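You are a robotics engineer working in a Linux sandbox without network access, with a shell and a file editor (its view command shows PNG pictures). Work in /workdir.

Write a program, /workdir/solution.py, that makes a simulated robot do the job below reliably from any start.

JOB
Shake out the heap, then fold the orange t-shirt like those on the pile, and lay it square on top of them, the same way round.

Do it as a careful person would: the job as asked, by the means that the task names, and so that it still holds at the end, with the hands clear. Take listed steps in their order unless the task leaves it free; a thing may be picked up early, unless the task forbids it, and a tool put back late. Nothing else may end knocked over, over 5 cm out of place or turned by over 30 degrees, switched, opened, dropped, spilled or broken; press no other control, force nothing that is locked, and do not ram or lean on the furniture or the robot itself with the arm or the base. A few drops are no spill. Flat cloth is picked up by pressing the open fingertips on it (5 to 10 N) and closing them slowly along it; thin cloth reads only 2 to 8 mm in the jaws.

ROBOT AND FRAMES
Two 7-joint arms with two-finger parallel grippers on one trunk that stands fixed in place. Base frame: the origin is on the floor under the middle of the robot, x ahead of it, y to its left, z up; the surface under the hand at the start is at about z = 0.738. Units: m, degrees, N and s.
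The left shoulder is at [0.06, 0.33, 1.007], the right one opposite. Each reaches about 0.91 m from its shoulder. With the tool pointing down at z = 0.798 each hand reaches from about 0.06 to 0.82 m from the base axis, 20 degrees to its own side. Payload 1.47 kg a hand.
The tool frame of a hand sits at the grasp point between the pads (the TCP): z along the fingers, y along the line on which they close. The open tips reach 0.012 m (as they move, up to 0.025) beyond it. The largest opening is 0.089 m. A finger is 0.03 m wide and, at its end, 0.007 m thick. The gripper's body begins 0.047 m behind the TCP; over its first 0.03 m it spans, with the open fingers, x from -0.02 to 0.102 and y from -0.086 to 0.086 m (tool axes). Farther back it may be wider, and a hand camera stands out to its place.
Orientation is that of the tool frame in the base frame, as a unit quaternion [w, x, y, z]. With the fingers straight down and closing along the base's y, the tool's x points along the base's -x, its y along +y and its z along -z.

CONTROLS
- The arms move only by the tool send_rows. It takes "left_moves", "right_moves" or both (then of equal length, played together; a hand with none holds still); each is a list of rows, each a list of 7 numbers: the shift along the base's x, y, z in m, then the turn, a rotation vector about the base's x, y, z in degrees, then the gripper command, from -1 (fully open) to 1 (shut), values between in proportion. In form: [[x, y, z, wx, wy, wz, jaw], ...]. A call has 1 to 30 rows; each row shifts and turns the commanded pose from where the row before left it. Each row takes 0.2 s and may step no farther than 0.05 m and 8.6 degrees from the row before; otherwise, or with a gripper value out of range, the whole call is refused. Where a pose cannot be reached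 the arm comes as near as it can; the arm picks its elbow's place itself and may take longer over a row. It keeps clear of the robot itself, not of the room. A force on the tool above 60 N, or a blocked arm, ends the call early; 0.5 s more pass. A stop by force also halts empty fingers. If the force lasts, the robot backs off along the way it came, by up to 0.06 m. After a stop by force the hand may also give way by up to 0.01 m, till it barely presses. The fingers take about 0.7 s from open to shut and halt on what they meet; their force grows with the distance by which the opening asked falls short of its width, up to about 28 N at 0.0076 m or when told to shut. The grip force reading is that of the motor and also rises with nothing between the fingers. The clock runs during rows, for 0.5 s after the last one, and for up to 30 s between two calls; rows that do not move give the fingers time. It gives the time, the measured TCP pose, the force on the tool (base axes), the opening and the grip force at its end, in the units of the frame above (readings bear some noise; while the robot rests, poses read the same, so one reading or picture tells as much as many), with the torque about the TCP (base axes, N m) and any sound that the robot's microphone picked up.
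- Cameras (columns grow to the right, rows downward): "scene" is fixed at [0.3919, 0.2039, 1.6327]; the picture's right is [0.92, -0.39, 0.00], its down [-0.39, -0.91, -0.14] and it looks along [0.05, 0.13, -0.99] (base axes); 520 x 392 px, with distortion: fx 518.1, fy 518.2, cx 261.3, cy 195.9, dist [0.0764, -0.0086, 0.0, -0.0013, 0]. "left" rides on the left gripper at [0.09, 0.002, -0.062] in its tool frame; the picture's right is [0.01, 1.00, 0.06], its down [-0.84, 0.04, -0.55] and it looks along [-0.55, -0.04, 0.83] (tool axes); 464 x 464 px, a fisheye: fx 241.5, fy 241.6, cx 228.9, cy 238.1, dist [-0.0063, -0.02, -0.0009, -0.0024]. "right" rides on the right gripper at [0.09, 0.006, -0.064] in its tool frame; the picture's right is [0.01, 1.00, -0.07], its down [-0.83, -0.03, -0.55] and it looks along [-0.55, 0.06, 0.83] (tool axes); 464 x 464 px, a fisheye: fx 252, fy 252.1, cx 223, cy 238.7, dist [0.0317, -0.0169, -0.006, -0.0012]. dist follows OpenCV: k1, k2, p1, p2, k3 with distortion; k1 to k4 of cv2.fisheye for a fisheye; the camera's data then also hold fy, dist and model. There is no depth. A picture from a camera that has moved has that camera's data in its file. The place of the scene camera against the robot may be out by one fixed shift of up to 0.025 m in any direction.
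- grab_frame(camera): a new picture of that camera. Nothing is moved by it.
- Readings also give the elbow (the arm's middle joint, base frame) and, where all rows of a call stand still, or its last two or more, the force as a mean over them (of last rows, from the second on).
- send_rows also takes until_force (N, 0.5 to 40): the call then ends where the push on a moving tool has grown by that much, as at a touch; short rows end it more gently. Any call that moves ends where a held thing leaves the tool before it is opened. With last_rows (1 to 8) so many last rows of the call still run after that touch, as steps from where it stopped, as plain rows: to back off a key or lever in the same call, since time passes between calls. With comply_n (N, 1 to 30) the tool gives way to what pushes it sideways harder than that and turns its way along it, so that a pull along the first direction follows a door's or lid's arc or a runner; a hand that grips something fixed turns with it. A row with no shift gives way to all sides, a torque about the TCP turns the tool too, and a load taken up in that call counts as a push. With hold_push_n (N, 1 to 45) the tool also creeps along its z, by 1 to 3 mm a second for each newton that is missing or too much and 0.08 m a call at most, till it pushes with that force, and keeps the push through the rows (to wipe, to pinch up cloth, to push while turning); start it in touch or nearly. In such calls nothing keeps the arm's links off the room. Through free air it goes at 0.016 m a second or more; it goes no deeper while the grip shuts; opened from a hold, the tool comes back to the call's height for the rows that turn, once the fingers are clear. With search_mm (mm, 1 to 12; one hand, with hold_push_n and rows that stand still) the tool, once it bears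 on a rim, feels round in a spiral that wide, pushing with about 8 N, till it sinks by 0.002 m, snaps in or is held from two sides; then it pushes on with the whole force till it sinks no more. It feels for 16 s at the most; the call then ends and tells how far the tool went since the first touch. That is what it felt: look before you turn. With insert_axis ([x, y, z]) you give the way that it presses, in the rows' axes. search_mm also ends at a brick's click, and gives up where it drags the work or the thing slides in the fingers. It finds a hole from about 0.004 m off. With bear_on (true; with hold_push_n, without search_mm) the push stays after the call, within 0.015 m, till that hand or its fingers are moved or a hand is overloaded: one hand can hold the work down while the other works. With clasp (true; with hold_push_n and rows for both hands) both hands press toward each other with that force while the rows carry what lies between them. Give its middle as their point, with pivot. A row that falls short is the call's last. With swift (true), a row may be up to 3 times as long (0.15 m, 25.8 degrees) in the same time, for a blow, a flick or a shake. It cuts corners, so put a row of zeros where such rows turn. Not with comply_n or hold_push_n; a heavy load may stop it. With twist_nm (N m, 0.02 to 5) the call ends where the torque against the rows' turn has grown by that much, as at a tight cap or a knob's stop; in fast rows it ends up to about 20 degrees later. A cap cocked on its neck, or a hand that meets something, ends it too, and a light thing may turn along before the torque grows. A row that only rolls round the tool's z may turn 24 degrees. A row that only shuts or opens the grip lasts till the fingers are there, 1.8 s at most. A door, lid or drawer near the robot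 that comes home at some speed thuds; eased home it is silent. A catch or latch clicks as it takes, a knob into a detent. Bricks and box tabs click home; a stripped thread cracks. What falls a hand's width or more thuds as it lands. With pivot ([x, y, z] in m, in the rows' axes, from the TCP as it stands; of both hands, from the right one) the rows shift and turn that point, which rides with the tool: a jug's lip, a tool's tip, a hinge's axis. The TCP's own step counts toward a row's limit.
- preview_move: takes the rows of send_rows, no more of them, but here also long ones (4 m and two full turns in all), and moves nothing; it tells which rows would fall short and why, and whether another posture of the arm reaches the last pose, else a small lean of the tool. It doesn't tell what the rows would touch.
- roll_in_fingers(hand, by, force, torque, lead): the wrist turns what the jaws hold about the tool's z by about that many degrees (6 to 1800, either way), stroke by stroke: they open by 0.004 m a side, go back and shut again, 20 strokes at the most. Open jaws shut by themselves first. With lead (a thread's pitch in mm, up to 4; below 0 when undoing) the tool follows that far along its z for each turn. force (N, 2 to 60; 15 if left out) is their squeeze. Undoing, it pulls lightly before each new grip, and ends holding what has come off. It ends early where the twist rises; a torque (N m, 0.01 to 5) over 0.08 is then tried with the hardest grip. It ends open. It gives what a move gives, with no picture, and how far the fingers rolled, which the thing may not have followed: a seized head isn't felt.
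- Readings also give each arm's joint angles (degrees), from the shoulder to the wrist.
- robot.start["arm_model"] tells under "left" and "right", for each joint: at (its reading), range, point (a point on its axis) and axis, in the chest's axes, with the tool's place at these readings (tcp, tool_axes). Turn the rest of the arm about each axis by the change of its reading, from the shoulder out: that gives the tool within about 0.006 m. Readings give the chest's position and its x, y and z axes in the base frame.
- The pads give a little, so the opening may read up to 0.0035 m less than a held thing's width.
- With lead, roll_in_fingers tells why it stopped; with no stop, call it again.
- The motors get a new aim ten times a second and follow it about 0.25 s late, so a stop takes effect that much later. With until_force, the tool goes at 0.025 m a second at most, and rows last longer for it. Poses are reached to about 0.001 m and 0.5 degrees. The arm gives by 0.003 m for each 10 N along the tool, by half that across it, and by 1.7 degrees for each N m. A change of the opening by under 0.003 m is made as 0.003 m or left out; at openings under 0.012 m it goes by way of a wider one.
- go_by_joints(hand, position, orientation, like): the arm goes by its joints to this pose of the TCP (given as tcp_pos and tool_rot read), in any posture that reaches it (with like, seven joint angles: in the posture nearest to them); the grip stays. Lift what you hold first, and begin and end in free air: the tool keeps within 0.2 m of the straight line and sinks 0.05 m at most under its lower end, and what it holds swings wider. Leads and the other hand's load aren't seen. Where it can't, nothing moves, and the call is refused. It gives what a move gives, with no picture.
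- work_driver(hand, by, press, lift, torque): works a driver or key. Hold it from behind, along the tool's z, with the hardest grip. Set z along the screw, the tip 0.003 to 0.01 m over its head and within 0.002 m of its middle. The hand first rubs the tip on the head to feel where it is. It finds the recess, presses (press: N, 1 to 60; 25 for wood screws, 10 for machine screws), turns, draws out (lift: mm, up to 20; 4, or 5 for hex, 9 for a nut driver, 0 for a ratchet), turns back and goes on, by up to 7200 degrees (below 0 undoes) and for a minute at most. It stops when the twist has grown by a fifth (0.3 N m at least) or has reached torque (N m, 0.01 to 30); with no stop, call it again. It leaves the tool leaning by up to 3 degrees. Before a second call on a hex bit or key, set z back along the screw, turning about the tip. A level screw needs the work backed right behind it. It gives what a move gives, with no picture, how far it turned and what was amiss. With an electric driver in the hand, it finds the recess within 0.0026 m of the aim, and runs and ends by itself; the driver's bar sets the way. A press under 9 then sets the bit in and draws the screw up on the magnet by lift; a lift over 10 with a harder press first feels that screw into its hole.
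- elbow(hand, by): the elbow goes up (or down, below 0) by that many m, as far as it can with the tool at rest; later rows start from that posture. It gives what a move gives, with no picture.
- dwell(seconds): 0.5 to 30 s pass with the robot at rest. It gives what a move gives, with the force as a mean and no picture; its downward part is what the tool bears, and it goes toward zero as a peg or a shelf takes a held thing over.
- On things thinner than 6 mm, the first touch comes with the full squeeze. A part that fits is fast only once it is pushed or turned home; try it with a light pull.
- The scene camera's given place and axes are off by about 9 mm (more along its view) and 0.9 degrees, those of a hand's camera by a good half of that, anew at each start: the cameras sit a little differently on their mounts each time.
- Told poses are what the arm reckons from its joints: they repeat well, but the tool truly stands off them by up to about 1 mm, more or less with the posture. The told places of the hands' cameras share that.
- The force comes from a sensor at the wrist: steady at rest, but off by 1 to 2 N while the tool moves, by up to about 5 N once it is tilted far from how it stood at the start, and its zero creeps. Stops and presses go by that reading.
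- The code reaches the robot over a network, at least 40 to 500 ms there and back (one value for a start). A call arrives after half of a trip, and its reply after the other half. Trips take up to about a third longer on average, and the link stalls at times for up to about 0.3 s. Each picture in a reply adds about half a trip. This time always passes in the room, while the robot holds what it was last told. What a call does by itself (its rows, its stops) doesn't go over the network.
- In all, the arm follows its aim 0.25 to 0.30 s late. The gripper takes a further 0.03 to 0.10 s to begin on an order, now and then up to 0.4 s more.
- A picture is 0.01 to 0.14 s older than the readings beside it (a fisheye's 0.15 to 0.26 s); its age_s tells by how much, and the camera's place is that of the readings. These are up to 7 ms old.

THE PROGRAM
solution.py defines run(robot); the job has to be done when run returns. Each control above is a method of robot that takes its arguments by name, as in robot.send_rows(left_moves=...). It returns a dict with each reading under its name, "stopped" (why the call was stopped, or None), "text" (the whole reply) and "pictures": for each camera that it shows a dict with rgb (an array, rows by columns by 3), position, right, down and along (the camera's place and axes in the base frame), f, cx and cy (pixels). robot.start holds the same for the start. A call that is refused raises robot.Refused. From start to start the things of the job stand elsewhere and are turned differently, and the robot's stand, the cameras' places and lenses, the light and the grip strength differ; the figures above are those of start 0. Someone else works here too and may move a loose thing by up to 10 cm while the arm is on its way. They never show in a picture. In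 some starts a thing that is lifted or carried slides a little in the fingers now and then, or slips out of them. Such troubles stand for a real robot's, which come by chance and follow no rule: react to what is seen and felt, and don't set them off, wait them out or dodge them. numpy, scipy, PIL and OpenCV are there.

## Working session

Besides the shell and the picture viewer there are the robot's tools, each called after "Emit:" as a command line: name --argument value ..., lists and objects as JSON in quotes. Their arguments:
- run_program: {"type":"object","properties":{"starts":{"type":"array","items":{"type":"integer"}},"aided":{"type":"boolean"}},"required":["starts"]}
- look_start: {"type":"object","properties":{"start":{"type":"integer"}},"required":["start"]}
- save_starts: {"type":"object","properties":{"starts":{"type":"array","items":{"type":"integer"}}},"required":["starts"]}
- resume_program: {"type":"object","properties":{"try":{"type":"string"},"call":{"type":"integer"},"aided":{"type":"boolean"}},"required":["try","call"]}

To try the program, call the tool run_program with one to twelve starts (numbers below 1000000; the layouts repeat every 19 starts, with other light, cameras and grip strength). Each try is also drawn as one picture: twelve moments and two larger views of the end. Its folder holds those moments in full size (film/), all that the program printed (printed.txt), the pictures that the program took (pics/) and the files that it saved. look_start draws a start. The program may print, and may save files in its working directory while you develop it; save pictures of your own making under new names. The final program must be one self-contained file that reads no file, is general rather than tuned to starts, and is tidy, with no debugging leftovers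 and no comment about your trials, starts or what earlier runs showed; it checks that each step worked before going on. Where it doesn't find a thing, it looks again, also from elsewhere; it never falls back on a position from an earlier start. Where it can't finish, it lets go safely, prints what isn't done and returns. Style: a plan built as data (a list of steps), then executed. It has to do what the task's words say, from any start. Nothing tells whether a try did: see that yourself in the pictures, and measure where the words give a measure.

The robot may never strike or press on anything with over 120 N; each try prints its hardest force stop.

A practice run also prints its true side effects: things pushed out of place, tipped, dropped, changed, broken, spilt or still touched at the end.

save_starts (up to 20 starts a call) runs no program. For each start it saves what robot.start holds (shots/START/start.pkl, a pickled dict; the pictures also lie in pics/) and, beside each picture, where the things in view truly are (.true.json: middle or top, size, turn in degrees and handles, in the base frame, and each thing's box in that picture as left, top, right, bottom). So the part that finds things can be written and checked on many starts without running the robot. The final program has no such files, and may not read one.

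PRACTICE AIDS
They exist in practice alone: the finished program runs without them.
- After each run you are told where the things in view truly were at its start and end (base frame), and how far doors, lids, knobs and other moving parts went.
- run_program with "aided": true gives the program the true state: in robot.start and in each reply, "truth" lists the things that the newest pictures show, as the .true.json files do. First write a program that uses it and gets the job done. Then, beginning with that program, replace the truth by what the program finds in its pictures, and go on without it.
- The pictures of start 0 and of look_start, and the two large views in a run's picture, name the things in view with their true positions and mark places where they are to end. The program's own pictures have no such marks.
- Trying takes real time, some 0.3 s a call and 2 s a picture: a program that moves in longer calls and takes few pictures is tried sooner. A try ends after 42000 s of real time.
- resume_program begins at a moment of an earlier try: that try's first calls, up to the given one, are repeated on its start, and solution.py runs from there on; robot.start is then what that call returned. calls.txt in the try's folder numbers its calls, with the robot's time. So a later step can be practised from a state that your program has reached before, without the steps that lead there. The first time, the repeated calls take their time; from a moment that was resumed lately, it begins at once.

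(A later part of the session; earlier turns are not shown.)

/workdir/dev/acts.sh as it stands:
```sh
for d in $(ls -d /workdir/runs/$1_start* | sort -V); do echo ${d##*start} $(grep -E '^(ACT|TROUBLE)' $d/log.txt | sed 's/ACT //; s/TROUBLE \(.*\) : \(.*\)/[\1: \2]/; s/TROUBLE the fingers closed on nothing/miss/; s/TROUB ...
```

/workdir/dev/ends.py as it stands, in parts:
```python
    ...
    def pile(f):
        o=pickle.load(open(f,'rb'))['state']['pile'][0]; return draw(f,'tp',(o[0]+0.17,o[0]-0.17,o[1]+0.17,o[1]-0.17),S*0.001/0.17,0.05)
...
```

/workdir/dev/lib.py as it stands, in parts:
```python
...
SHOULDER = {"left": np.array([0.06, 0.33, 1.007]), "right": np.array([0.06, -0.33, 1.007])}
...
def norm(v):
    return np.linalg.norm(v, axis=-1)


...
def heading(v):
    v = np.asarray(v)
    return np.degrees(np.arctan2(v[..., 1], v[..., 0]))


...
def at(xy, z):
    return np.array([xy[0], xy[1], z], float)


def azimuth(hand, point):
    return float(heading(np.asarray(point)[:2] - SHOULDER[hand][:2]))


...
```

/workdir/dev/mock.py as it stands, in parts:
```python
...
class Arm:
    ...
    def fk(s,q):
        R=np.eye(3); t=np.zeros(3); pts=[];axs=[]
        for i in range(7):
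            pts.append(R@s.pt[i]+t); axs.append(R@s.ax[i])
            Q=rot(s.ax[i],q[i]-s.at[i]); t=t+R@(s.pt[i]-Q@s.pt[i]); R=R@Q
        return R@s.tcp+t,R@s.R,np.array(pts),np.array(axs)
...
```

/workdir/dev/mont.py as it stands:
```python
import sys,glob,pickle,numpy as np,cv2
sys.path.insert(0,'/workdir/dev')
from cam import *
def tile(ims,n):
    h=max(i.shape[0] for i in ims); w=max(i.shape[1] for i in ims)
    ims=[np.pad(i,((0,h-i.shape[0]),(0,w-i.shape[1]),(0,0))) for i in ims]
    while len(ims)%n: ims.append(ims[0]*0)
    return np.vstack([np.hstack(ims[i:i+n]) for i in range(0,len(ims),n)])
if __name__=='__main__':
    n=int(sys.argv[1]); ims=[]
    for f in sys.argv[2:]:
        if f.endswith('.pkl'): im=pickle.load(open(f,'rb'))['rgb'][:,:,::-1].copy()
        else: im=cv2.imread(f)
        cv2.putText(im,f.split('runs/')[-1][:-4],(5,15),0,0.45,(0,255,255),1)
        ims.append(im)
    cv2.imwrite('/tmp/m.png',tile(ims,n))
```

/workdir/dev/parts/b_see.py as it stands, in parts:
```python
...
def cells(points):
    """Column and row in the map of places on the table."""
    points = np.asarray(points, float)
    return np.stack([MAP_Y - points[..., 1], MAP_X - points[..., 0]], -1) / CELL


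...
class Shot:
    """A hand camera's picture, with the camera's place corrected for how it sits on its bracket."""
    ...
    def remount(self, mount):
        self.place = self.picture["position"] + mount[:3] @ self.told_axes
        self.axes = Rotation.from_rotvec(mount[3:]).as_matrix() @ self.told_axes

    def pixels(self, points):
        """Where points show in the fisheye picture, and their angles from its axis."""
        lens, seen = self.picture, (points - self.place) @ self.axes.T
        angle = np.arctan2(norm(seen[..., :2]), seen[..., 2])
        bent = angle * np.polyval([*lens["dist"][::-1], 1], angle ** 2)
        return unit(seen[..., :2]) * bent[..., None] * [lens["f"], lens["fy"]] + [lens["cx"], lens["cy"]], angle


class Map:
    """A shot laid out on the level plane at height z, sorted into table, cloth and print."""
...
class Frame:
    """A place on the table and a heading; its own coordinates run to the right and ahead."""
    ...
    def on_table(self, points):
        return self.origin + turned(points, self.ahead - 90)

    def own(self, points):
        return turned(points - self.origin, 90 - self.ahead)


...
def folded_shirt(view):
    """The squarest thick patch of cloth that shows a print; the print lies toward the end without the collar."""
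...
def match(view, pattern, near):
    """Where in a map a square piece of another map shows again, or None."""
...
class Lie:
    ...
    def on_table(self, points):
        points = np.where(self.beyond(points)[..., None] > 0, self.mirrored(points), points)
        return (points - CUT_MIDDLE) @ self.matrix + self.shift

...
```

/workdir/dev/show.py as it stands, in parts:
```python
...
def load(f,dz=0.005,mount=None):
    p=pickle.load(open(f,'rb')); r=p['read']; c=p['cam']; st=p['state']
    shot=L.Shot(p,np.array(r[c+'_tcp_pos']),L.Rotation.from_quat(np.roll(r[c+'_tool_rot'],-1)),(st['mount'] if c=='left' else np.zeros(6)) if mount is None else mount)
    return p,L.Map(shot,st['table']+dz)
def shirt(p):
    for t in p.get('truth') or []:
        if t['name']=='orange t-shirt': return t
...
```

```bash
cd /workdir && cat > dev/t_lay.py <<'E'
import sys,glob,re,pickle,numpy as np
sys.path.insert(0,'/workdir/dev')
from show import *
np.set_printoptions(precision=0,suppress=True,linewidth=220)
for d in sorted(glob.glob(f'runs/{sys.argv[1]}_start*')):
    fs=sorted(glob.glob(d+'/p*_lay_on_pile_?.pkl'))
    if len(fs)<5: continue
    print(d)
    for f,tag in zip(fs[-3:]+sorted(glob.glob(d+'/p*_check_pile_l.pkl'))[:1],('pinched','carried','laid','final')):
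        p=pickle.load(open(f,'rb')); r=p['read']; t=shirt(p)
        if not t: continue
        tip={h:np.array(r[h+'_tcp_pos'])+L.Rotation.from_quat(np.roll(r[h+'_tool_rot'],-1)).apply([0,0,L.TIP]) for h in L.HANDS}
        H=L.Frame((tip['left']+tip['right'])[:2]/2,L.heading(tip['left']-tip['right'])-90); P=L.Frame(*p['state']['pile'][:2])
        F=P if tag=='final' else H; o=lambda q: F.own(np.array(q)[...,:2])*1000
        print('  %8s'%tag,'centre',o(t['centre']),'neck',o(t['neck']),'own x',o(t['own_corners'])[:,0],'corners',*o(t['corners']),'hands in pile',(P.own(H.origin)*1000,round(H.ahead-P.ahead,1),round(1000*(tip['left']-tip['right'])[2])) if tag in('carried','laid') else '')
        if tag=='final':
            for q in p['truth']:
                if q['name'].startswith('folded'): print('     pile',o(q['centre']),*o(q['corners']))
E
python dev/t_lay.py 011
```

```text
runs/011_start36
   pinched centre [ 5. 74.] neck [  7. -20.] own x [ 14.   1. -62.  65.] corners [ 71. -33.] [ 87. 170.] [-78. 162.] [-73.  -5.] hands in pile 
   carried centre [-5. -1.] neck [ -8. -16.] own x [  0.  22. -60.  41.] corners [ 61. -46.] [74.  9.] [-77.  46.] [-90.  -3.] hands in pile (array([   1., -118.]), 0.0, 3)
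      laid centre [ -7. -79.] neck [-6. -4.] own x [ -1.  24. -59.  34.] corners [  69. -171.] [75.  1.] [-88.   3.] [ -97. -150.] hands in pile (array([ 0., 72.]), 0.3, 0)
     final centre [ -5. -14.] neck [ 1. 80.] own x [ -1.  21. -58.  36.] corners [  72. -108.] [77. 82.] [-89.  85.] [-94. -86.] hands in pile 
     pile [2. 8.] [ -64. -108.] [  76. -104.] [94. 96.] [-93.  92.]
     pile [-4. 10.] [ -75. -102.] [  65. -106.] [91. 95.] [-67. 124.]
runs/011_start37
   pinched centre [ 0. 75.] neck [-10. -11.] own x [  0.  -5. -26.  22.] corners [87.  1.] [ 72. 168.] [-70. 165.] [-77. -13.] hands in pile 
   carried centre [9. 3.] neck [-12.  -3.] own x [ 6.  3. -7. 24.] corners [ 72. -61.] [96.  2.] [-76.  33.] [-86.  -0.] hands in pile (array([   3., -116.]), 1.2, 3)
      laid centre [ 12. -79.] neck [-12.  -4.] own x [ 4.  4. -8. 18.] corners [  96. -143.] [87.  2.] [-85.  12.] [ -63. -156.] hands in pile (array([-1., 69.]), -0.3, -1)
     final centre [ 15. -11.] neck [  2. 100.] own x [ 5.  3. -3. 21.] corners [102. -83.] [88. 98.] [-71.  89.] [-62. -92.] hands in pile 
     pile [3. 4.] [  72. -111.] [96. 91.] [-90.  92.] [ -66. -110.]
     pile [-4. 10.] [  61. -107.] [93. 92.] [-92. 101.] [ -77. -100.]
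runs/011_start38
   pinched centre [ 1. 80.] neck [-0. -2.] own x [ 15.  -7. -49.  41.] corners [72.  2.] [ 90. 158.] [-86. 165.] [-77.   4.] hands in pile 
   carried centre [-9. 11.] neck [-3.  0.] own x [  1.   9. -55.  44.] corners [-92. -45.] [82.  1.] [46. 83.] [-83.   8.] hands in pile (array([   1., -120.]), -0.3, 3)
      laid centre [ -9. -77.] neck [-2. -0.] own x [  1.  16. -51.  45.] corners [ -98. -147.] [  85. -128.] [81.  6.] [-80.   9.] hands in pile (array([ 0., 72.]), 0.4, 0)
     final centre [-10.  -9.] neck [  5. 106.] own x [  3.  16. -51.  45.] corners [-100.  -85.] [ 86. -63.] [ 77. 109.] [-64. 108.] hands in pile 
     pile [2. 5.] [ -68. -107.] [  71. -111.] [96. 93.] [-90.  94.]
     pile [-5. 10.] [ -79. -100.] [  60. -107.] [94. 92.] [-91. 103.]
runs/011_start40
   pinched centre [ 2. 76.] neck [ -0. -13.] own x [  6.   6. -43.  64.] corners [-67.  -6.] [83.  6.] [ 82. 168.] [-85. 158.] hands in pile 
   carried centre [ 3. 15.] neck [ 1. -6.] own x [  3.  13. -44.  57.] corners [-84.   1.] [ 82. -21.] [86. 22.] [-69.  53.] hands in pile (array([   1., -120.]), 0.3, 2)
      laid centre [  4. -61.] neck [ 1. -5.] own x [  5.  14. -43.  56.] corners [ -80. -142.] [  94. -138.] [75.  7.] [-81.   9.] hands in pile (array([ 0., 63.]), 0.3, 0)
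     final centre [7. 1.] neck [  6. 106.] own x [  7.  14. -41.  59.] corners [-79. -82.] [ 97. -79.] [ 70. 110.] [-71. 101.] hands in pile 
     pile [2. 7.] [ -65. -109.] [  75. -107.] [96. 94.] [-89.  94.]
     pile [-3. 11.] [ -76. -100.] [  63. -107.] [94. 94.] [-91. 104.]
runs/011_start42
   pinched centre [ 2. 75.] neck [ -5. -18.] own x [  5.   9. -47.  56.] corners [ 73. -31.] [ 77. 170.] [-72. 163.] [-71.  -5.] hands in pile 
   carried centre [-26.  -2.] neck [-24. -18.] own x [-19.  86. -63.  -4.] corners [  7. -79.] [ 85. -14.] [-86.  76.] [-107.   16.] hands in pile (array([   2., -114.]), 1.0, 1)
      laid centre [-23. -91.] neck [-21. -17.] own x [-17. 105. -38.  -6.] corners [  14. -186.] [110. -61.] [-85.   6.] [-130. -103.] hands in pile (array([-0., 68.]), 0.0, 0)
     final centre [-23. -32.] neck [-24.  43.] own x [-10. 105. -38.  -4.] corners [  11. -131.] [110.   4.] [-48.  92.] [-135.  -34.] hands in pile 
     pile [3. 2.] [ -62. -112.] [  75. -111.] [96. 92.] [-90.  91.]
     pile [-4.  9.] [-78. -99.] [  61. -108.] [93. 92.] [-91. 102.]
runs/011_start45
   pinched centre [ 3. 63.] neck [  2. -18.] own x [ 13.  -6. -37.  39.] corners [ 73. -10.] [ 69. 133.] [-76. 145.] [-70.  -3.] hands in pile 
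   carried centre [ 2. 12.] neck [ -1. -13.] own x [ 20.  -1. -33.  34.] corners [90. -4.] [72. 41.] [-75.  51.] [-85.   2.] hands in pile (array([   2., -108.]), 1.2, 2)
      laid centre [  4. -54.] neck [ -1. -15.] own x [ 21.   0. -27.  40.] corners [ -82. -121.] [  83. -112.] [92.  2.] [-82.  10.] hands in pile (array([ 0., 52.]), 0.5, 0)
     final centre [-3.  7.] neck [ 4. 88.] own x [ 24.  -0. -36.  31.] corners [ 70. -64.] [ 68. 100.] [-71.  96.] [-95. -55.] hands in pile 
     pile [-1. 12.] [  65. -107.] [97. 91.] [-87. 106.] [-77. -95.]
     pile [-4.  8.] [  62. -108.] [94. 90.] [-91. 101.] [ -77. -102.]
runs/011_start46
   pinched centre [-1. 67.] neck [ -9. -10.] own x [ 13.  15. -45.  34.] corners [73. -7.] [ 78. 154.] [-84. 152.] [-90.  -8.] hands in pile 
   carried centre [3. 4.] neck [-12.  -8.] own x [  7.  25. -36.  39.] corners [91. -4.] [80. 41.] [-88.  13.] [-84. -20.] hands in pile (array([   2., -114.]), 1.3, 0)
      laid centre [  4. -73.] neck [-13.  -9.] own x [  6.  25. -32.  41.] corners [  91. -145.] [84.  9.] [-87.   3.] [ -72. -168.] hands in pile (array([ 0., 59.]), -0.4, 1)
     final centre [ -1. -12.] neck [-25.  91.] own x [  4.  24. -34.  40.] corners [ 90. -87.] [70. 91.] [-80.  96.] [ -75. -111.] hands in pile 
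     pile [1. 3.] [  71. -112.] [95. 91.] [-90.  92.] [ -68. -111.]
     pile [-5.  8.] [  60. -109.] [92. 91.] [-93. 101.] [ -79. -100.]
runs/011_start47
   pinched centre [-0. 69.] neck [ -5. -15.] own x [ 33. -10. -37.  34.] corners [-74. -21.] [76.  2.] [ 68. 161.] [-79. 154.] hands in pile 
   carried centre [ 8. 11.] neck [-8. -3.] own x [ 28. -14. -27.  40.] corners [-77. -23.] [92.  9.] [79. 61.] [-81.   2.] hands in pile (array([   2., -115.]), 1.1, 0)
      laid centre [  9. -68.] neck [-9. -9.] own x [ 27. -13. -23.  41.] corners [  96. -130.] [82.  9.] [-79.  -2.] [ -51. -162.] hands in pile (array([ 0., 60.]), 0.2, 0)
     final centre [ 8. -2.] neck [  6. 104.] own x [ 25. -18. -25.  48.] corners [ -53. -103.] [ 95. -75.] [ 88. 101.] [-77.  91.] hands in pile 
     pile [2. 4.] [  73. -110.] [95. 92.] [-90.  93.] [ -66. -109.]
     pile [-5. 10.] [  61. -107.] [93. 94.] [-64. 126.] [ -78. -100.]
```

```bash
cd /workdir && cat > dev/t_mount.py <<'E'
import sys,glob,re,pickle,numpy as np
sys.path.insert(0,'/workdir/dev')
from show import *
from scipy.optimize import least_squares
np.set_printoptions(precision=1,suppress=True,linewidth=220)
for d in sorted(glob.glob('runs/010_start*')+glob.glob('runs/011_start*')):
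    fs=sorted(glob.glob(d+'/p*_find_pile_l.pkl'))[-8:]
    P=[pickle.load(open(f,'rb')) for f in fs]; st=P[-1]['state']; pile=L.Frame(*P[0]['state']['pile'][:2])
    mk=lambda p,m: L.Shot(p,np.array(p['read']['left_tcp_pos']),L.Rotation.from_quat(np.roll(p['read']['left_tool_rot'],-1)),m)
    T=max([t for p in P for t in p['truth'] if t['name'].startswith('folded')],key=lambda t:t['top_z'])
    top=st['table']+0.036; views=[L.Map(mk(p,np.zeros(6)),top) for p in P[:7]]; mark=pile.on_table((0,-0.03))
    pat=cv2.getRectSubPix(views[0].colour[...,2].copy(),(55,55),tuple(L.cells(mark)))
    S=[(v.shot,v.shot.pixels(L.at(s,top))[0]) for v in views for s in [L.match(v,pat,mark)] if s is not None]
    out=[]
    for w in (1e3,0.002):
        def misses(v):
            for s,_ in S: s.remount(v[:6])
            return np.concatenate([(s.pixels(v[6:])[0]-px)/0.4 for s,px in S]+[v[:3]/0.004,v[3:6]/0.008,[(v[8]-top)/w]])
        r=least_squares(misses,np.r_[np.zeros(6),L.at(mark,top)],x_scale=0.01,loss='soft_l1')
        b=L.folded_shirt(L.Map(mk(P[-1],r.x[:6]),r.x[8]-0.008))
        out+=['|',round(1e3*(r.x[8]-T['top_z'])),round(np.abs(r.fun).max(),1),b.own(np.array(T['centre'][:2]))*1e3,b.size*1e3,r.x[:3]*1e3]
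    print(d[-11:],len(S),round(1e3*(T['top_z']-st['table'])),*out)
E
python dev/t_mount.py
```

```text
Traceback (most recent call last):
  File "/workdir/dev/t_mount.py", line 8, in <module>
    P=[pickle.load(open(f,'rb')) for f in fs]; st=P[-1]['state']; pile=L.Frame(*P[0]['state']['pile'][:2])
                                                                                ~~~~~~~~~~~~~~~~~~~~~^^^^
TypeError: 'NoneType' object is not subscriptable
```

```bash
cd /workdir && cat > dev/t_gap.py <<'E'
import re,glob,sys,numpy as np,pickle
sys.path.insert(0,'/workdir/dev')
from mock import Arm
import lib as L
np.set_printoptions(precision=3,suppress=True,linewidth=200)
st=pickle.load(open('shots/0/start.pkl','rb')); A={h[0]:Arm(st['arm_model'][h]) for h in('left','right')}
out=[]
def line(h,p,R,pts):
    H='left' if h=='l' else 'right'
    P=np.array([[*L.SHOULDER[H][:2],0.74],L.SHOULDER[H],pts[3],pts[4],pts[5],p-R[:,2]*0.247,p-R[:,2]*0.09]); return np.concatenate([np.linspace(a,b,10) for a,b in zip(P,P[1:])])
for f in sorted(sum([glob.glob(f'runs/{r}_start*/log.txt') for r in sys.argv[1:]],[])):
    q={}; act=''
    for l in open(f):
        if l.startswith('ACT'): act=l.split()[1]
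        m=re.findall(r' ([lr]):\[[^q]*q(\[[^]]*\])',l)
        for h,v in m: q[h]=np.radians(eval(v))
        if len(q)<2 or 'r' not in dict(m): continue
        P={h:A[h].fk(q[h])[:3] for h in q}; D=L.norm(line('l',*P['l'])[:,None]-line('r',*P['r'])); i,j=np.unravel_index(D.argmin(),D.shape)
        p,R,_=P['r']; F=L.Frame(L.SHOULDER['left'][:2],L.azimuth('left',P['l'][0]))
        out.append((round(D.min(),3),f[5:16],l.split()[0],act,l.split()[1][-18:],'BLOCK' if 'near the other' in l else 'meet' if 'meet the' in l else '',i/10,j/10,'l',P['l'][0],'r',p,'side tip',F.own(p[:2])[0].round(3),'wrist',F.own((p-0.247*R[:,2])[:2])[0].round(3),'lean',round(np.degrees(np.arccos(-R[2,2])))))
out.sort(key=lambda o:o[0])
for o in [o for o in out if 'shake_open/carry' not in o[4] or o[11][2]>0.95][:24]: print(*o)
pin=[o for o in out if 'shake_open/pinch' in o[4] and o[11][2]>0.88]
print(len(pin),'tip',np.percentile([o[13] for o in pin],[0,5,10,25,50]),'wrist',np.percentile([o[15] for o in pin],[0,5,10,25,50]),'lean',np.percentile([o[17] for o in pin],[10,25,50,75,90]))
E
python dev/t_gap.py 009 010 011; bash dev/acts.sh 011
```

```text
0.07 010_start29 [180] Cs let_go meet 5.9 2.6 l [0.255 0.088 1.027] r [0.387 0.364 0.886] side tip -0.276 wrist -0.205 lean 20
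0.085 010_start29 [181] Cs let_go  5.9 2.6 l [0.259 0.093 1.137] r [0.388 0.361 0.989] side tip -0.271 wrist -0.182 lean 25
0.089 010_start29 [182] Cs let_go/park meet 5.9 2.7 l [0.259 0.098 1.14 ] r [0.393 0.338 0.996] side tip -0.259 wrist -0.169 lean 24
0.127 010_start34 [48] Bs d/shake_open/pinch meet 1.7 5.1 l [0.638 0.647 0.923] r [0.29  0.309 0.918] side tip 0.129 wrist 0.137 lean 5
0.131 011_start39 [73] Ck d/shake_open/pinch  2.3 4.9 l [0.533 0.524 0.913] r [0.324 0.373 0.913] side tip 0.06 wrist 0.09 lean 19
0.134 009_start15 [102] B d/shake_open/pinch meet 1.7 5.1 l [0.617 0.689 0.921] r [0.291 0.313 0.918] side tip 0.139 wrist 0.152 lean 6
0.135 009_start22 [50] B d/shake_open/pinch  1.7 4.9 l [0.594 0.628 0.902] r [0.292 0.28  0.897] side tip 0.157 wrist 0.157 lean 1
0.135 010_start34 [97] Bs d/shake_open/pinch  1.6 5.1 l [0.599 0.642 0.917] r [0.269 0.34  0.92 ] side tip 0.096 wrist 0.114 lean 7
0.137 010_start34 [52] Bs d/shake_open/pinch  1.5 4.9 l [0.641 0.648 0.771] r [0.282 0.33  0.778] side tip 0.107 wrist 0.118 lean 6
0.138 010_start34 [49] Bs d/shake_open/pinch  1.5 4.9 l [0.635 0.646 0.79 ] r [0.285 0.337 0.791] side tip 0.102 wrist 0.115 lean 5
0.138 010_start34 [53] Bs d/shake_open/pinch  1.5 4.9 l [0.648 0.652 0.784] r [0.282 0.33  0.778] side tip 0.107 wrist 0.118 lean 6
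0.139 010_start30 [185] Cs lay_on_pile/pinch  0.8 4.9 l [0.27  0.586 0.804] r [0.242 0.49  0.804] side tip 0.04 wrist 0.114 lean 46
0.141 010_start30 [187] Cs lay_on_pile/pinch  0.8 4.9 l [0.268 0.586 0.784] r [0.247 0.491 0.792] side tip 0.043 wrist 0.115 lean 46
0.141 010_start34 [51] Bs d/shake_open/pinch  1.5 4.9 l [0.631 0.655 0.78 ] r [0.287 0.337 0.78 ] side tip 0.106 wrist 0.117 lean 6
0.143 009_start19 [159] B d/shake_open/pinch  1.9 4.9 l [0.751 0.507 0.902] r [0.366 0.217 0.902] side tip 0.185 wrist 0.184 lean 0
0.143 011_start39 [59] Bk d/shake_open/pinch  1.7 4.9 l [0.541 0.652 0.918] r [0.27  0.281 0.912] side tip 0.157 wrist 0.158 lean 0
0.144 010_start24 [63] Cs d/shake_open/pinch  2.4 4.9 l [0.541 0.514 0.909] r [0.346 0.34  0.911] side tip 0.093 wrist 0.117 lean 12
0.146 010_start33 [71] Cs d/shake_open/pinch  2.5 4.9 l [0.491 0.52  0.913] r [0.317 0.321 0.906] side tip 0.112 wrist 0.126 lean 5
0.147 010_start33 [80] Cs spread/let_go  1.2 4.9 l [0.301 0.572 0.889] r [0.277 0.291 0.886] side tip 0.181 wrist 0.113 lean 25
0.147 011_start41 [105] Ck d/shake_open/pinch  2.4 4.9 l [0.517 0.523 0.89 ] r [0.323 0.319 0.893] side tip 0.113 wrist 0.123 lean 5
0.148 011_start38 [151] Ck spread/let_go  1.3 4.9 l [0.4   0.606 0.887] r [0.316 0.305 0.887] side tip 0.181 wrist 0.11 lean 26
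0.149 011_start43 [64] Ck d/shake_open/pinch  2.4 4.9 l [0.542 0.52  0.901] r [0.351 0.331 0.9  ] side tip 0.105 wrist 0.127 lean 10
0.151 010_start32 [187] Cs e/take_along/carry  5.9 5.9 l [0.514 0.033 0.815] r [ 0.505 -0.074  0.815] side tip 0.094 wrist 0.156 lean 16
0.152 009_start19 [145] C d/shake_open/pinch  2.3 4.9 l [0.609 0.498 0.901] r [0.377 0.298 0.91 ] side tip 0.124 wrist 0.138 lean 6
179 tip [0.06  0.109 0.124 0.16  0.239] wrist [0.09  0.126 0.141 0.172 0.268] lean [ 2.  10.  13.  16.  23.2]
36 R B L B Ck [look at the pile again: the pile is not where it was]
37 R B Ck slip [fold in one side and its sleeve: the sleeve does not lie open] [fold in one side and its sleeve: the sleeve does not lie open] [fold in one side and its sleeve: the sleeve does not lie open] Ck [look at the pile again: the pile was not found]
38 R R B L B L R B Lk R B Ck slip [look at the pile again: the pile was not found]
39 R R B Bk Ck Lk R B slip L R R R
40 R R B Ck Lk B Ck [look at the pile again: the pile was not found]
41 R R R R R B Lk B Ck Bk Ck
42 R B Ck slip Lk B Bk Lk B Ck [look at the pile again: the pile is not where it was]
43 R B Bk Ck Lk R B L B Ck Lk B
44 R R B Bk slip L R R R R R R B Rk
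45 R B Bk Ck slip [look at the pile again: the pile was not found]
46 R R B Lk B L R B Lk B Ck [look at the pile again: the pile was not found]
47 R B Ck [fold in one side and its sleeve: the sleeve does not lie open] [fold in one side and its sleeve: the sleeve does not lie open] [fold in one side and its sleeve: the sleeve does not lie open] Ck [look at the pile again: the pile was not found]
```

```bash
cd /workdir && sed -i "s/fs=sorted(glob.glob(d+'\/p\*_find_pile_l.pkl'))\[-8:\]/fs=[f for f in sorted(glob.glob(d+'\/p*_find_pile_l.pkl')) if pickle.load(open(f,'rb'))['state']['pile']][:7]/; s/mk(P\[-1\],r.x/mk(P[0],r.x/" dev/t_mount.py && python dev/t_mount.py
```

```text
010_start24 7 40 | -7 1.0 [2.5 3.9] [181.2 212.2] [-1.7 -4.  -1.7] | -4 1.0 [2.5 3.9] [181.2 212.2] [-1.9 -2.6 -3.9]
010_start25 7 40 | -10 2.2 [2.2 4.5] [180. 210.] [-4.6  0.2  0. ] | -5 2.3 [2.2 4.5] [179.8 209.8] [-4.3  2.8 -3.8]
010_start26 7 39 | -9 1.2 [1.  3.9] [179.9 210.7] [-2.1  0.2  0.3] | -4 1.2 [1.  3.9] [179.6 210.5] [-2.1  2.7 -3.2]
010_start27 7 40 | -3 3.0 [0.2 2.7] [179.7 209.5] [-2.1  5.7  2.5] | -4 3.1 [0.3 2.6] [179.7 209.5] [-2.1  5.3  3.1]
010_start28 7 39 | -8 1.6 [1.5 3. ] [181.2 211.3] [-6.2 -3.1 -1.8] | -4 1.7 [1.5 3.1] [181.1 210.9] [-6.2 -0.8 -5.1]
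010_start29 7 39 | -11 1.5 [2.3 3.8] [180.2 210.7] [ 0.6 -3.6 -2.7] | -4 2.1 [2.3 3.9] [180.1 210.5] [ 0.3  0.2 -8.2]
010_start30 7 40 | -5 0.7 [1.6 4.7] [178.8 208.6] [-1.9 -2.9 -1.9] | -4 0.8 [1.6 4.7] [178.8 208.6] [-1.8 -2.1 -3.1]
010_start31 7 39 | 3 1.1 [2.6 4.2] [181.3 211.3] [-1.8  1.2  0.7] | -2 1.3 [2.6 4.2] [181.3 211.3] [-1.8 -1.5  5.2]
010_start32 7 40 | -7 1.9 [1.8 3. ] [180.2 210.7] [ 0.3 -3.9 -2.1] | -4 1.9 [1.8 3. ] [180.2 210.6] [ 0.3 -2.5 -4.1]
010_start33 7 40 | 1 1.1 [2.2 4.4] [180.4 210.8] [ 0.2 -1.2 -0.6] | -3 1.2 [2.2 4.4] [180.7 211. ] [ 0.3 -3.   2.8]
010_start34 7 40 | -11 1.5 [2. 4.] [180.8 211.3] [-0.1 -3.8 -1.9] | -5 1.8 [2.1 4.1] [180.8 211. ] [ 0.1 -0.2 -7.2]
010_start35 7 40 | -8 1.0 [0.6 4.7] [180.  210.6] [-2.4  2.5  1.4] | -5 1.0 [0.7 4.5] [180.1 210.4] [-2.5  4.  -1. ]
011_start36 7 39 | -14 0.9 [1.9 3.3] [179.1 209.6] [-2.4 -0.5  0.1] | -5 1.7 [2.1 3.6] [178.9 209.1] [-2.8  4.  -6.9]
011_start37 7 40 | 0 2.2 [1.5 4.3] [180.8 210.6] [3.  1.3 0.8] | -3 2.2 [1.5 4.3] [180.9 210.7] [ 3.1 -0.1  3.1]
011_start38 7 40 | -8 2.6 [1.7 3.1] [178.6 209.3] [-7.8 -1.  -1. ] | -5 2.6 [1.8 3.1] [178.5 209.3] [-7.6  0.8 -3.9]
011_start39 7 40 | -3 1.5 [1.2 4.1] [180.2 209.9] [ 3.3 -1.5 -1.2] | -4 1.5 [1.2 4.1] [180.2 209.8] [ 3.3 -1.9 -0.6]
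011_start40 7 40 | -6 1.2 [3.6 3.3] [181.5 212.3] [ 0.2 -0.2  0.1] | -4 1.1 [3.6 3.3] [181.4 212.3] [ 0.2  0.6 -1.3]
011_start41 7 39 | -4 0.8 [2.6 4.8] [179.7 210.2] [2.5 0.8 0.5] | -3 0.8 [2.6 4.8] [179.7 210.2] [2.5 0.8 0.4]
011_start42 7 40 | -4 1.5 [1.1 4.2] [181.4 211.6] [1.2 1.3 1. ] | -4 1.5 [1.1 4.2] [181.4 211.6] [1.2 1.5 0.8]
011_start43 7 39 | -4 1.5 [1.9 4.5] [181.8 212.8] [-1.4  3.5  1.6] | -3 1.4 [1.9 4.5] [181.7 212.7] [-1.3  4.2  0.6]
011_start44 7 41 | -13 1.3 [2.6 5. ] [181.4 212. ] [ 2.1 -2.1 -1.1] | -6 1.6 [2.7 5.1] [181.3 211.7] [ 2.1  1.1 -6.5]
011_start45 7 39 | -10 1.2 [2.3 1.9] [180.5 211.4] [-4.6 -2.3 -1.6] | -4 1.7 [2.3 1.9] [180.5 211.1] [-4.8  1.1 -6.7]
011_start46 7 40 | 0 2.7 [0.7 2.7] [180.6 211. ] [-1.  -0.1  0.1] | -3 3.1 [0.6 2.5] [181.1 211.4] [-0.9 -1.3  2.5]
011_start47 7 40 | -3 1.8 [1.5 3.4] [181.8 212.1] [-3.4 -3.5 -2.6] | -4 1.8 [1.5 3.4] [181.8 212.2] [-3.4 -4.1 -1.8]
```

```bash
cd /workdir && F=""; for n in 37 47; do d=runs/011_start$n; F="$F $(ls $d/p*_smooth_sleeve_l.pkl | head -4) $(ls $d/p*_fold_sleeve_l.pkl | head -1)"; done; python dev/show.py 5 "opts='t',box=(0.78,0.2,0.76,0.1),k=1.1" $F; grep -h "^smooth_sleeve" runs/011_start*/log.txt | tr '\n' ';'; echo; grep -h "stroke" runs/011_start{37,47}/log.txt | cut -c1-230 | head -12; python - <<'E'
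import pickle,glob
v=[]
for f in glob.glob('/workdir/runs/01[01]_start*/p*_fold_*_r.pkl'):
    r=pickle.load(open(f,'rb'))['read']
    if r['left_grip_width']<0.012: v.append(r['left_finger_force'])
print(min(v),max(v))
E
grep -ho "pinch real.* w0.0[01][0-9]*" runs/0{09,10,11}_start*/log.txt | grep -o "w0.0[01][0-9]*" | sort | tail -4
```

```text
smooth_sleeve 1 [ 0.231  -0.1001];smooth_sleeve -1 [ 0.2311 -0.0953];smooth_sleeve 1 [ 0.1908 -0.0933];smooth_sleeve -1 [ 0.2406 -0.0891];smooth_sleeve 1 [ 0.2004 -0.1044];smooth_sleeve -1 [ 0.2369 -0.0922];smooth_sleeve 1 [ 0.2115 -0.1024];smooth_sleeve -1 [ 0.2391 -0.0896];smooth_sleeve 1 [ 0.2188 -0.1061];smooth_sleeve -1 [ 0.2381 -0.0965];smooth_sleeve 1 [ 0.236  -0.0927];smooth_sleeve -1 [ 0.2252 -0.0962];smooth_sleeve 1 [ 0.2109 -0.1045];smooth_sleeve -1 [ 0.2297 -0.0959];smooth_sleeve 1 [ 0.219  -0.1041];smooth_sleeve -1 [ 0.2327 -0.0912];smooth_sleeve 1 [ 0.1939 -0.0961];smooth_sleeve -1 [ 0.2395 -0.0908];smooth_sleeve 1 [ 0.2035 -0.1107];smooth_sleeve -1 [ 0.2396 -0.0907];
[65] smooth_sleeve/stroke real 1 t=124.0  l:[0.4061, 0.6003, 0.896] F[-0.1, 0.5, 0.2] w0.014 q[-40, 0, 2, 130, 0, 51, -33] EXTRA['stops so far: 1']
[66] smooth_sleeve/stroke real 4 t=125.2  l:[0.4066, 0.5993, 0.7841] F[0.1, 0.0, 0.4] w0.014 q[-44, 13, 6, 135, -2, 32, -31] EXTRA['stops so far: 1']
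[67] smooth_sleeve/stroke real 17 t=126.6 stopped in row 4 (left hand): the force on the tool changed by as much as was asked; the c l:[0.4065, 0.5999, 0.7756] F[-0.3, -0.2, 2.3] w0.014 q[-43, 14, 5, 135, -2, 31, -31] EXTRA['stops
[68] smooth_sleeve/stroke real 19 t=128.0  l:[0.4009, 0.6575, 0.7755] F[-0.4, -1.1, 1.8] w0.0144 q[-47, 19, 3, 128, -2, 33, -37] EXTRA['stops so far: 1']
[69] smooth_sleeve/stroke real 9 t=129.0  l:[0.4003, 0.6572, 0.8648] F[0.2, 0.1, -0.4] w0.014 q[-47, 8, 3, 125, -1, 47, -38] EXTRA['stops so far: 1']
[119] smooth_sleeve/stroke real 1 t=202.6  l:[0.4432, 0.608, 0.8977] F[-0.4, -0.3, 0.1] w0.014 q[-13, 6, -24, 122, 3, 53, -19] EXTRA['stops so far: 1']
[120] smooth_sleeve/stroke real 5 t=203.8  l:[0.4437, 0.6079, 0.7846] F[0.2, 0.1, -0.2] w0.014 q[-15, 19, -21, 127, 12, 36, -25] EXTRA['stops so far: 1']
[121] smooth_sleeve/stroke real 21 t=205.2 stopped in row 4 (left hand): the force on the tool changed by as much as was asked; the c l:[0.444, 0.6077, 0.775] F[-0.2, -0.4, 2.1] w0.014 q[-16, 21, -20, 127, 13, 34, -26] EXTRA['stop
[122] smooth_sleeve/stroke real 24 t=206.7  l:[0.4257, 0.6568, 0.7752] F[0.8, -0.7, 1.3] w0.014 q[-21, 23, -20, 123, 14, 36, -32] EXTRA['stops so far: 1']
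[123] smooth_sleeve/stroke real 11 t=207.9  l:[0.4256, 0.6569, 0.8642] F[0.0, -0.2, 0.0] w0.014 q[-19, 12, -24, 121, 7, 48, -28] EXTRA['stops so far: 1']
[65] smooth_sleeve/stroke real 1 t=137.5  l:[0.4156, 0.634, 0.8937] F[0.2, -0.1, 0.0] w0.0137 q[-4, 6, -37, 124, 5, 52, -38]
[66] smooth_sleeve/stroke real 4 t=138.9  l:[0.4163, 0.6331, 0.7807] F[0.1, -0.1, 0.1] w0.0137 q[-9, 21, -31, 128, 18, 35, -47]
5.5 28.4
w0.0084
w0.0084
w0.0085
w0.0085
```

View /tmp/m.png

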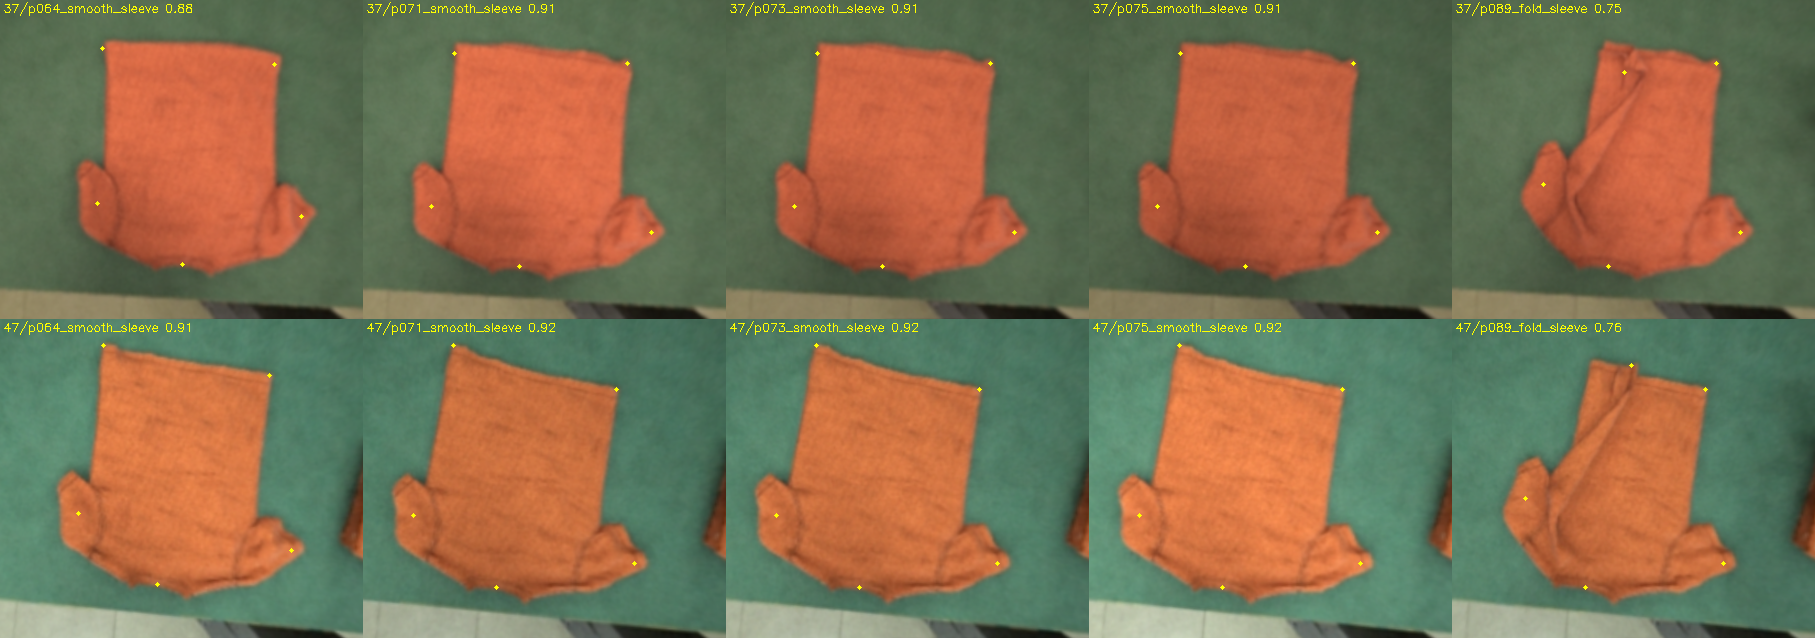

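```bash
cd /workdir && cat > dev/t_seam.py <<'E'
import re,glob,sys,numpy as np
np.set_printoptions(precision=3,suppress=True,linewidth=200)
for f in sorted(sum([glob.glob(f'runs/{r}_start*/log.txt') for r in sys.argv[1:]],[])):
    s=open(f).read(); parts=s.split('   TRUTH look')
    for a,b in zip(parts[1:],parts[2:]):
        if 'ACT C' not in a or 'shake_open/carry' not in a: continue
        get=lambda t:(np.array(eval(re.search(r'own (\[\[.*?\]\])',t)[1]))[:,:2],np.array(eval(re.search(r'neck (\[.*?\])',t)[1]))[:2])
        own,neck=get(a); own2,neck2=get(b); l=[x for x in a.split('\n') if 'pinch' in x][-1]
        H={h:np.array(eval(v))[:2] for h,v in re.findall(r' ([lr]):(\[.*?\])',l)}; o=[]
        for h in 'lr':
            k=2+np.argmin(np.linalg.norm(own[2:]-H[h],axis=1)); o+=[h,np.linalg.norm([H[h]-neck,H[h]-own[k],own[k]-neck,own2[k]-neck2],axis=1)]
        print(f[5:16],*o,re.search(r'\nspan (\S+)',a)[1],b.split()[1],re.search(r'berth (.*?) far',a)[1])
E
python dev/t_seam.py 010 011
```

```text
010_start24 l [0.149 0.118 0.266 0.211] r [0.138 0.083 0.209 0.264] 0.2754 0.92 [0.31 0.25] 0.0
010_start27 l [0.154 0.111 0.265 0.251] r [0.163 0.077 0.236 0.251] 0.3196 0.92 [0.3  0.31] -10.0
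010_start28 l [0.143 0.121 0.263 0.207] r [0.145 0.1   0.244 0.248] 0.2826 0.9 [0.3 0.3] -10.0
010_start29 l [0.142 0.123 0.266 0.228] r [0.137 0.064 0.191 0.216] 0.2748 0.9 [0.31 0.33] -15.0
010_start30 l [0.156 0.109 0.265 0.225] r [0.161 0.099 0.258 0.252] 0.3134 0.93 [0.28 0.35] -10.0
010_start32 l [0.144 0.121 0.265 0.199] r [0.143 0.067 0.206 0.248] 0.2796 0.89 [0.29 0.27] 0.0
010_start33 l [0.139 0.123 0.262 0.188] r [0.145 0.053 0.198 0.214] 0.2813 0.9 [0.29 0.29] -5.0
010_start34 l [0.155 0.106 0.261 0.191] r [0.156 0.071 0.225 0.244] 0.3072 0.9 [0.28 0.36] -15.0
010_start35 l [0.157 0.109 0.266 0.248] r [0.159 0.069 0.225 0.258] 0.3165 0.95 [0.33 0.26] -5.0
011_start36 l [0.156 0.108 0.264 0.255] r [0.153 0.104 0.256 0.241] 0.3125 0.95 [0.3  0.35] -15.0
011_start37 l [0.158 0.104 0.262 0.189] r [0.149 0.086 0.234 0.233] 0.3121 0.88 [0.32 0.26] -5.0
011_start37 l [0.154 0.058 0.19  0.213] r [0.154 0.096 0.249 0.244] 0.3138 0.91 [0.32 0.26] -5.0
011_start38 l [0.157 0.107 0.264 0.25 ] r [0.158 0.103 0.26  0.255] 0.3111 0.94 [0.35 0.3 ] -15.0
011_start39 l [0.16  0.089 0.248 0.21 ] r [0.123 0.03  0.142 0.184] 0.2978 0.82 [0.28 0.36] -15.0
011_start40 l [0.156 0.105 0.261 0.253] r [0.155 0.071 0.225 0.237] 0.3124 0.91 [0.31 0.28] -5.0
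011_start40 l [0.157 0.106 0.263 0.248] r [0.151 0.109 0.26  0.252] 0.3069 0.92 [0.31 0.28] -5.0
011_start41 l [0.159 0.105 0.263 0.206] r [0.145 0.066 0.196 0.22 ] 0.3048 0.86 [0.29 0.27] 0.0
011_start42 l [0.156 0.103 0.259 0.256] r [0.158 0.091 0.249 0.241] 0.3154 0.91 [0.28 0.27] 0.0
011_start42 l [0.155 0.105 0.26  0.253] r [0.156 0.104 0.26  0.238] 0.3078 0.91 [0.28 0.27] 0.0
011_start43 l [0.171 0.096 0.266 0.237] r [0.128 0.089 0.202 0.202] 0.2989 0.83 [0.32 0.24] 0.0
011_start43 l [0.157 0.104 0.261 0.18 ] r [0.166 0.096 0.262 0.226] 0.3175 0.85 [0.32 0.24] 0.0
011_start45 l [0.158 0.108 0.266 0.243] r [0.149 0.075 0.221 0.225] 0.3049 0.9 [0.29 0.27] 0.0
011_start46 l [0.159 0.107 0.266 0.256] r [0.157 0.105 0.262 0.241] 0.3143 0.92 [0.29 0.29] -5.0
011_start47 l [0.159 0.106 0.265 0.193] r [0.155 0.086 0.241 0.251] 0.309 0.91 [0.31 0.3 ] -10.0
011_start47 l [0.157 0.06  0.195 0.233] r [0.157 0.099 0.255 0.244] 0.3201 0.92 [0.31 0.3 ] -10.0
```

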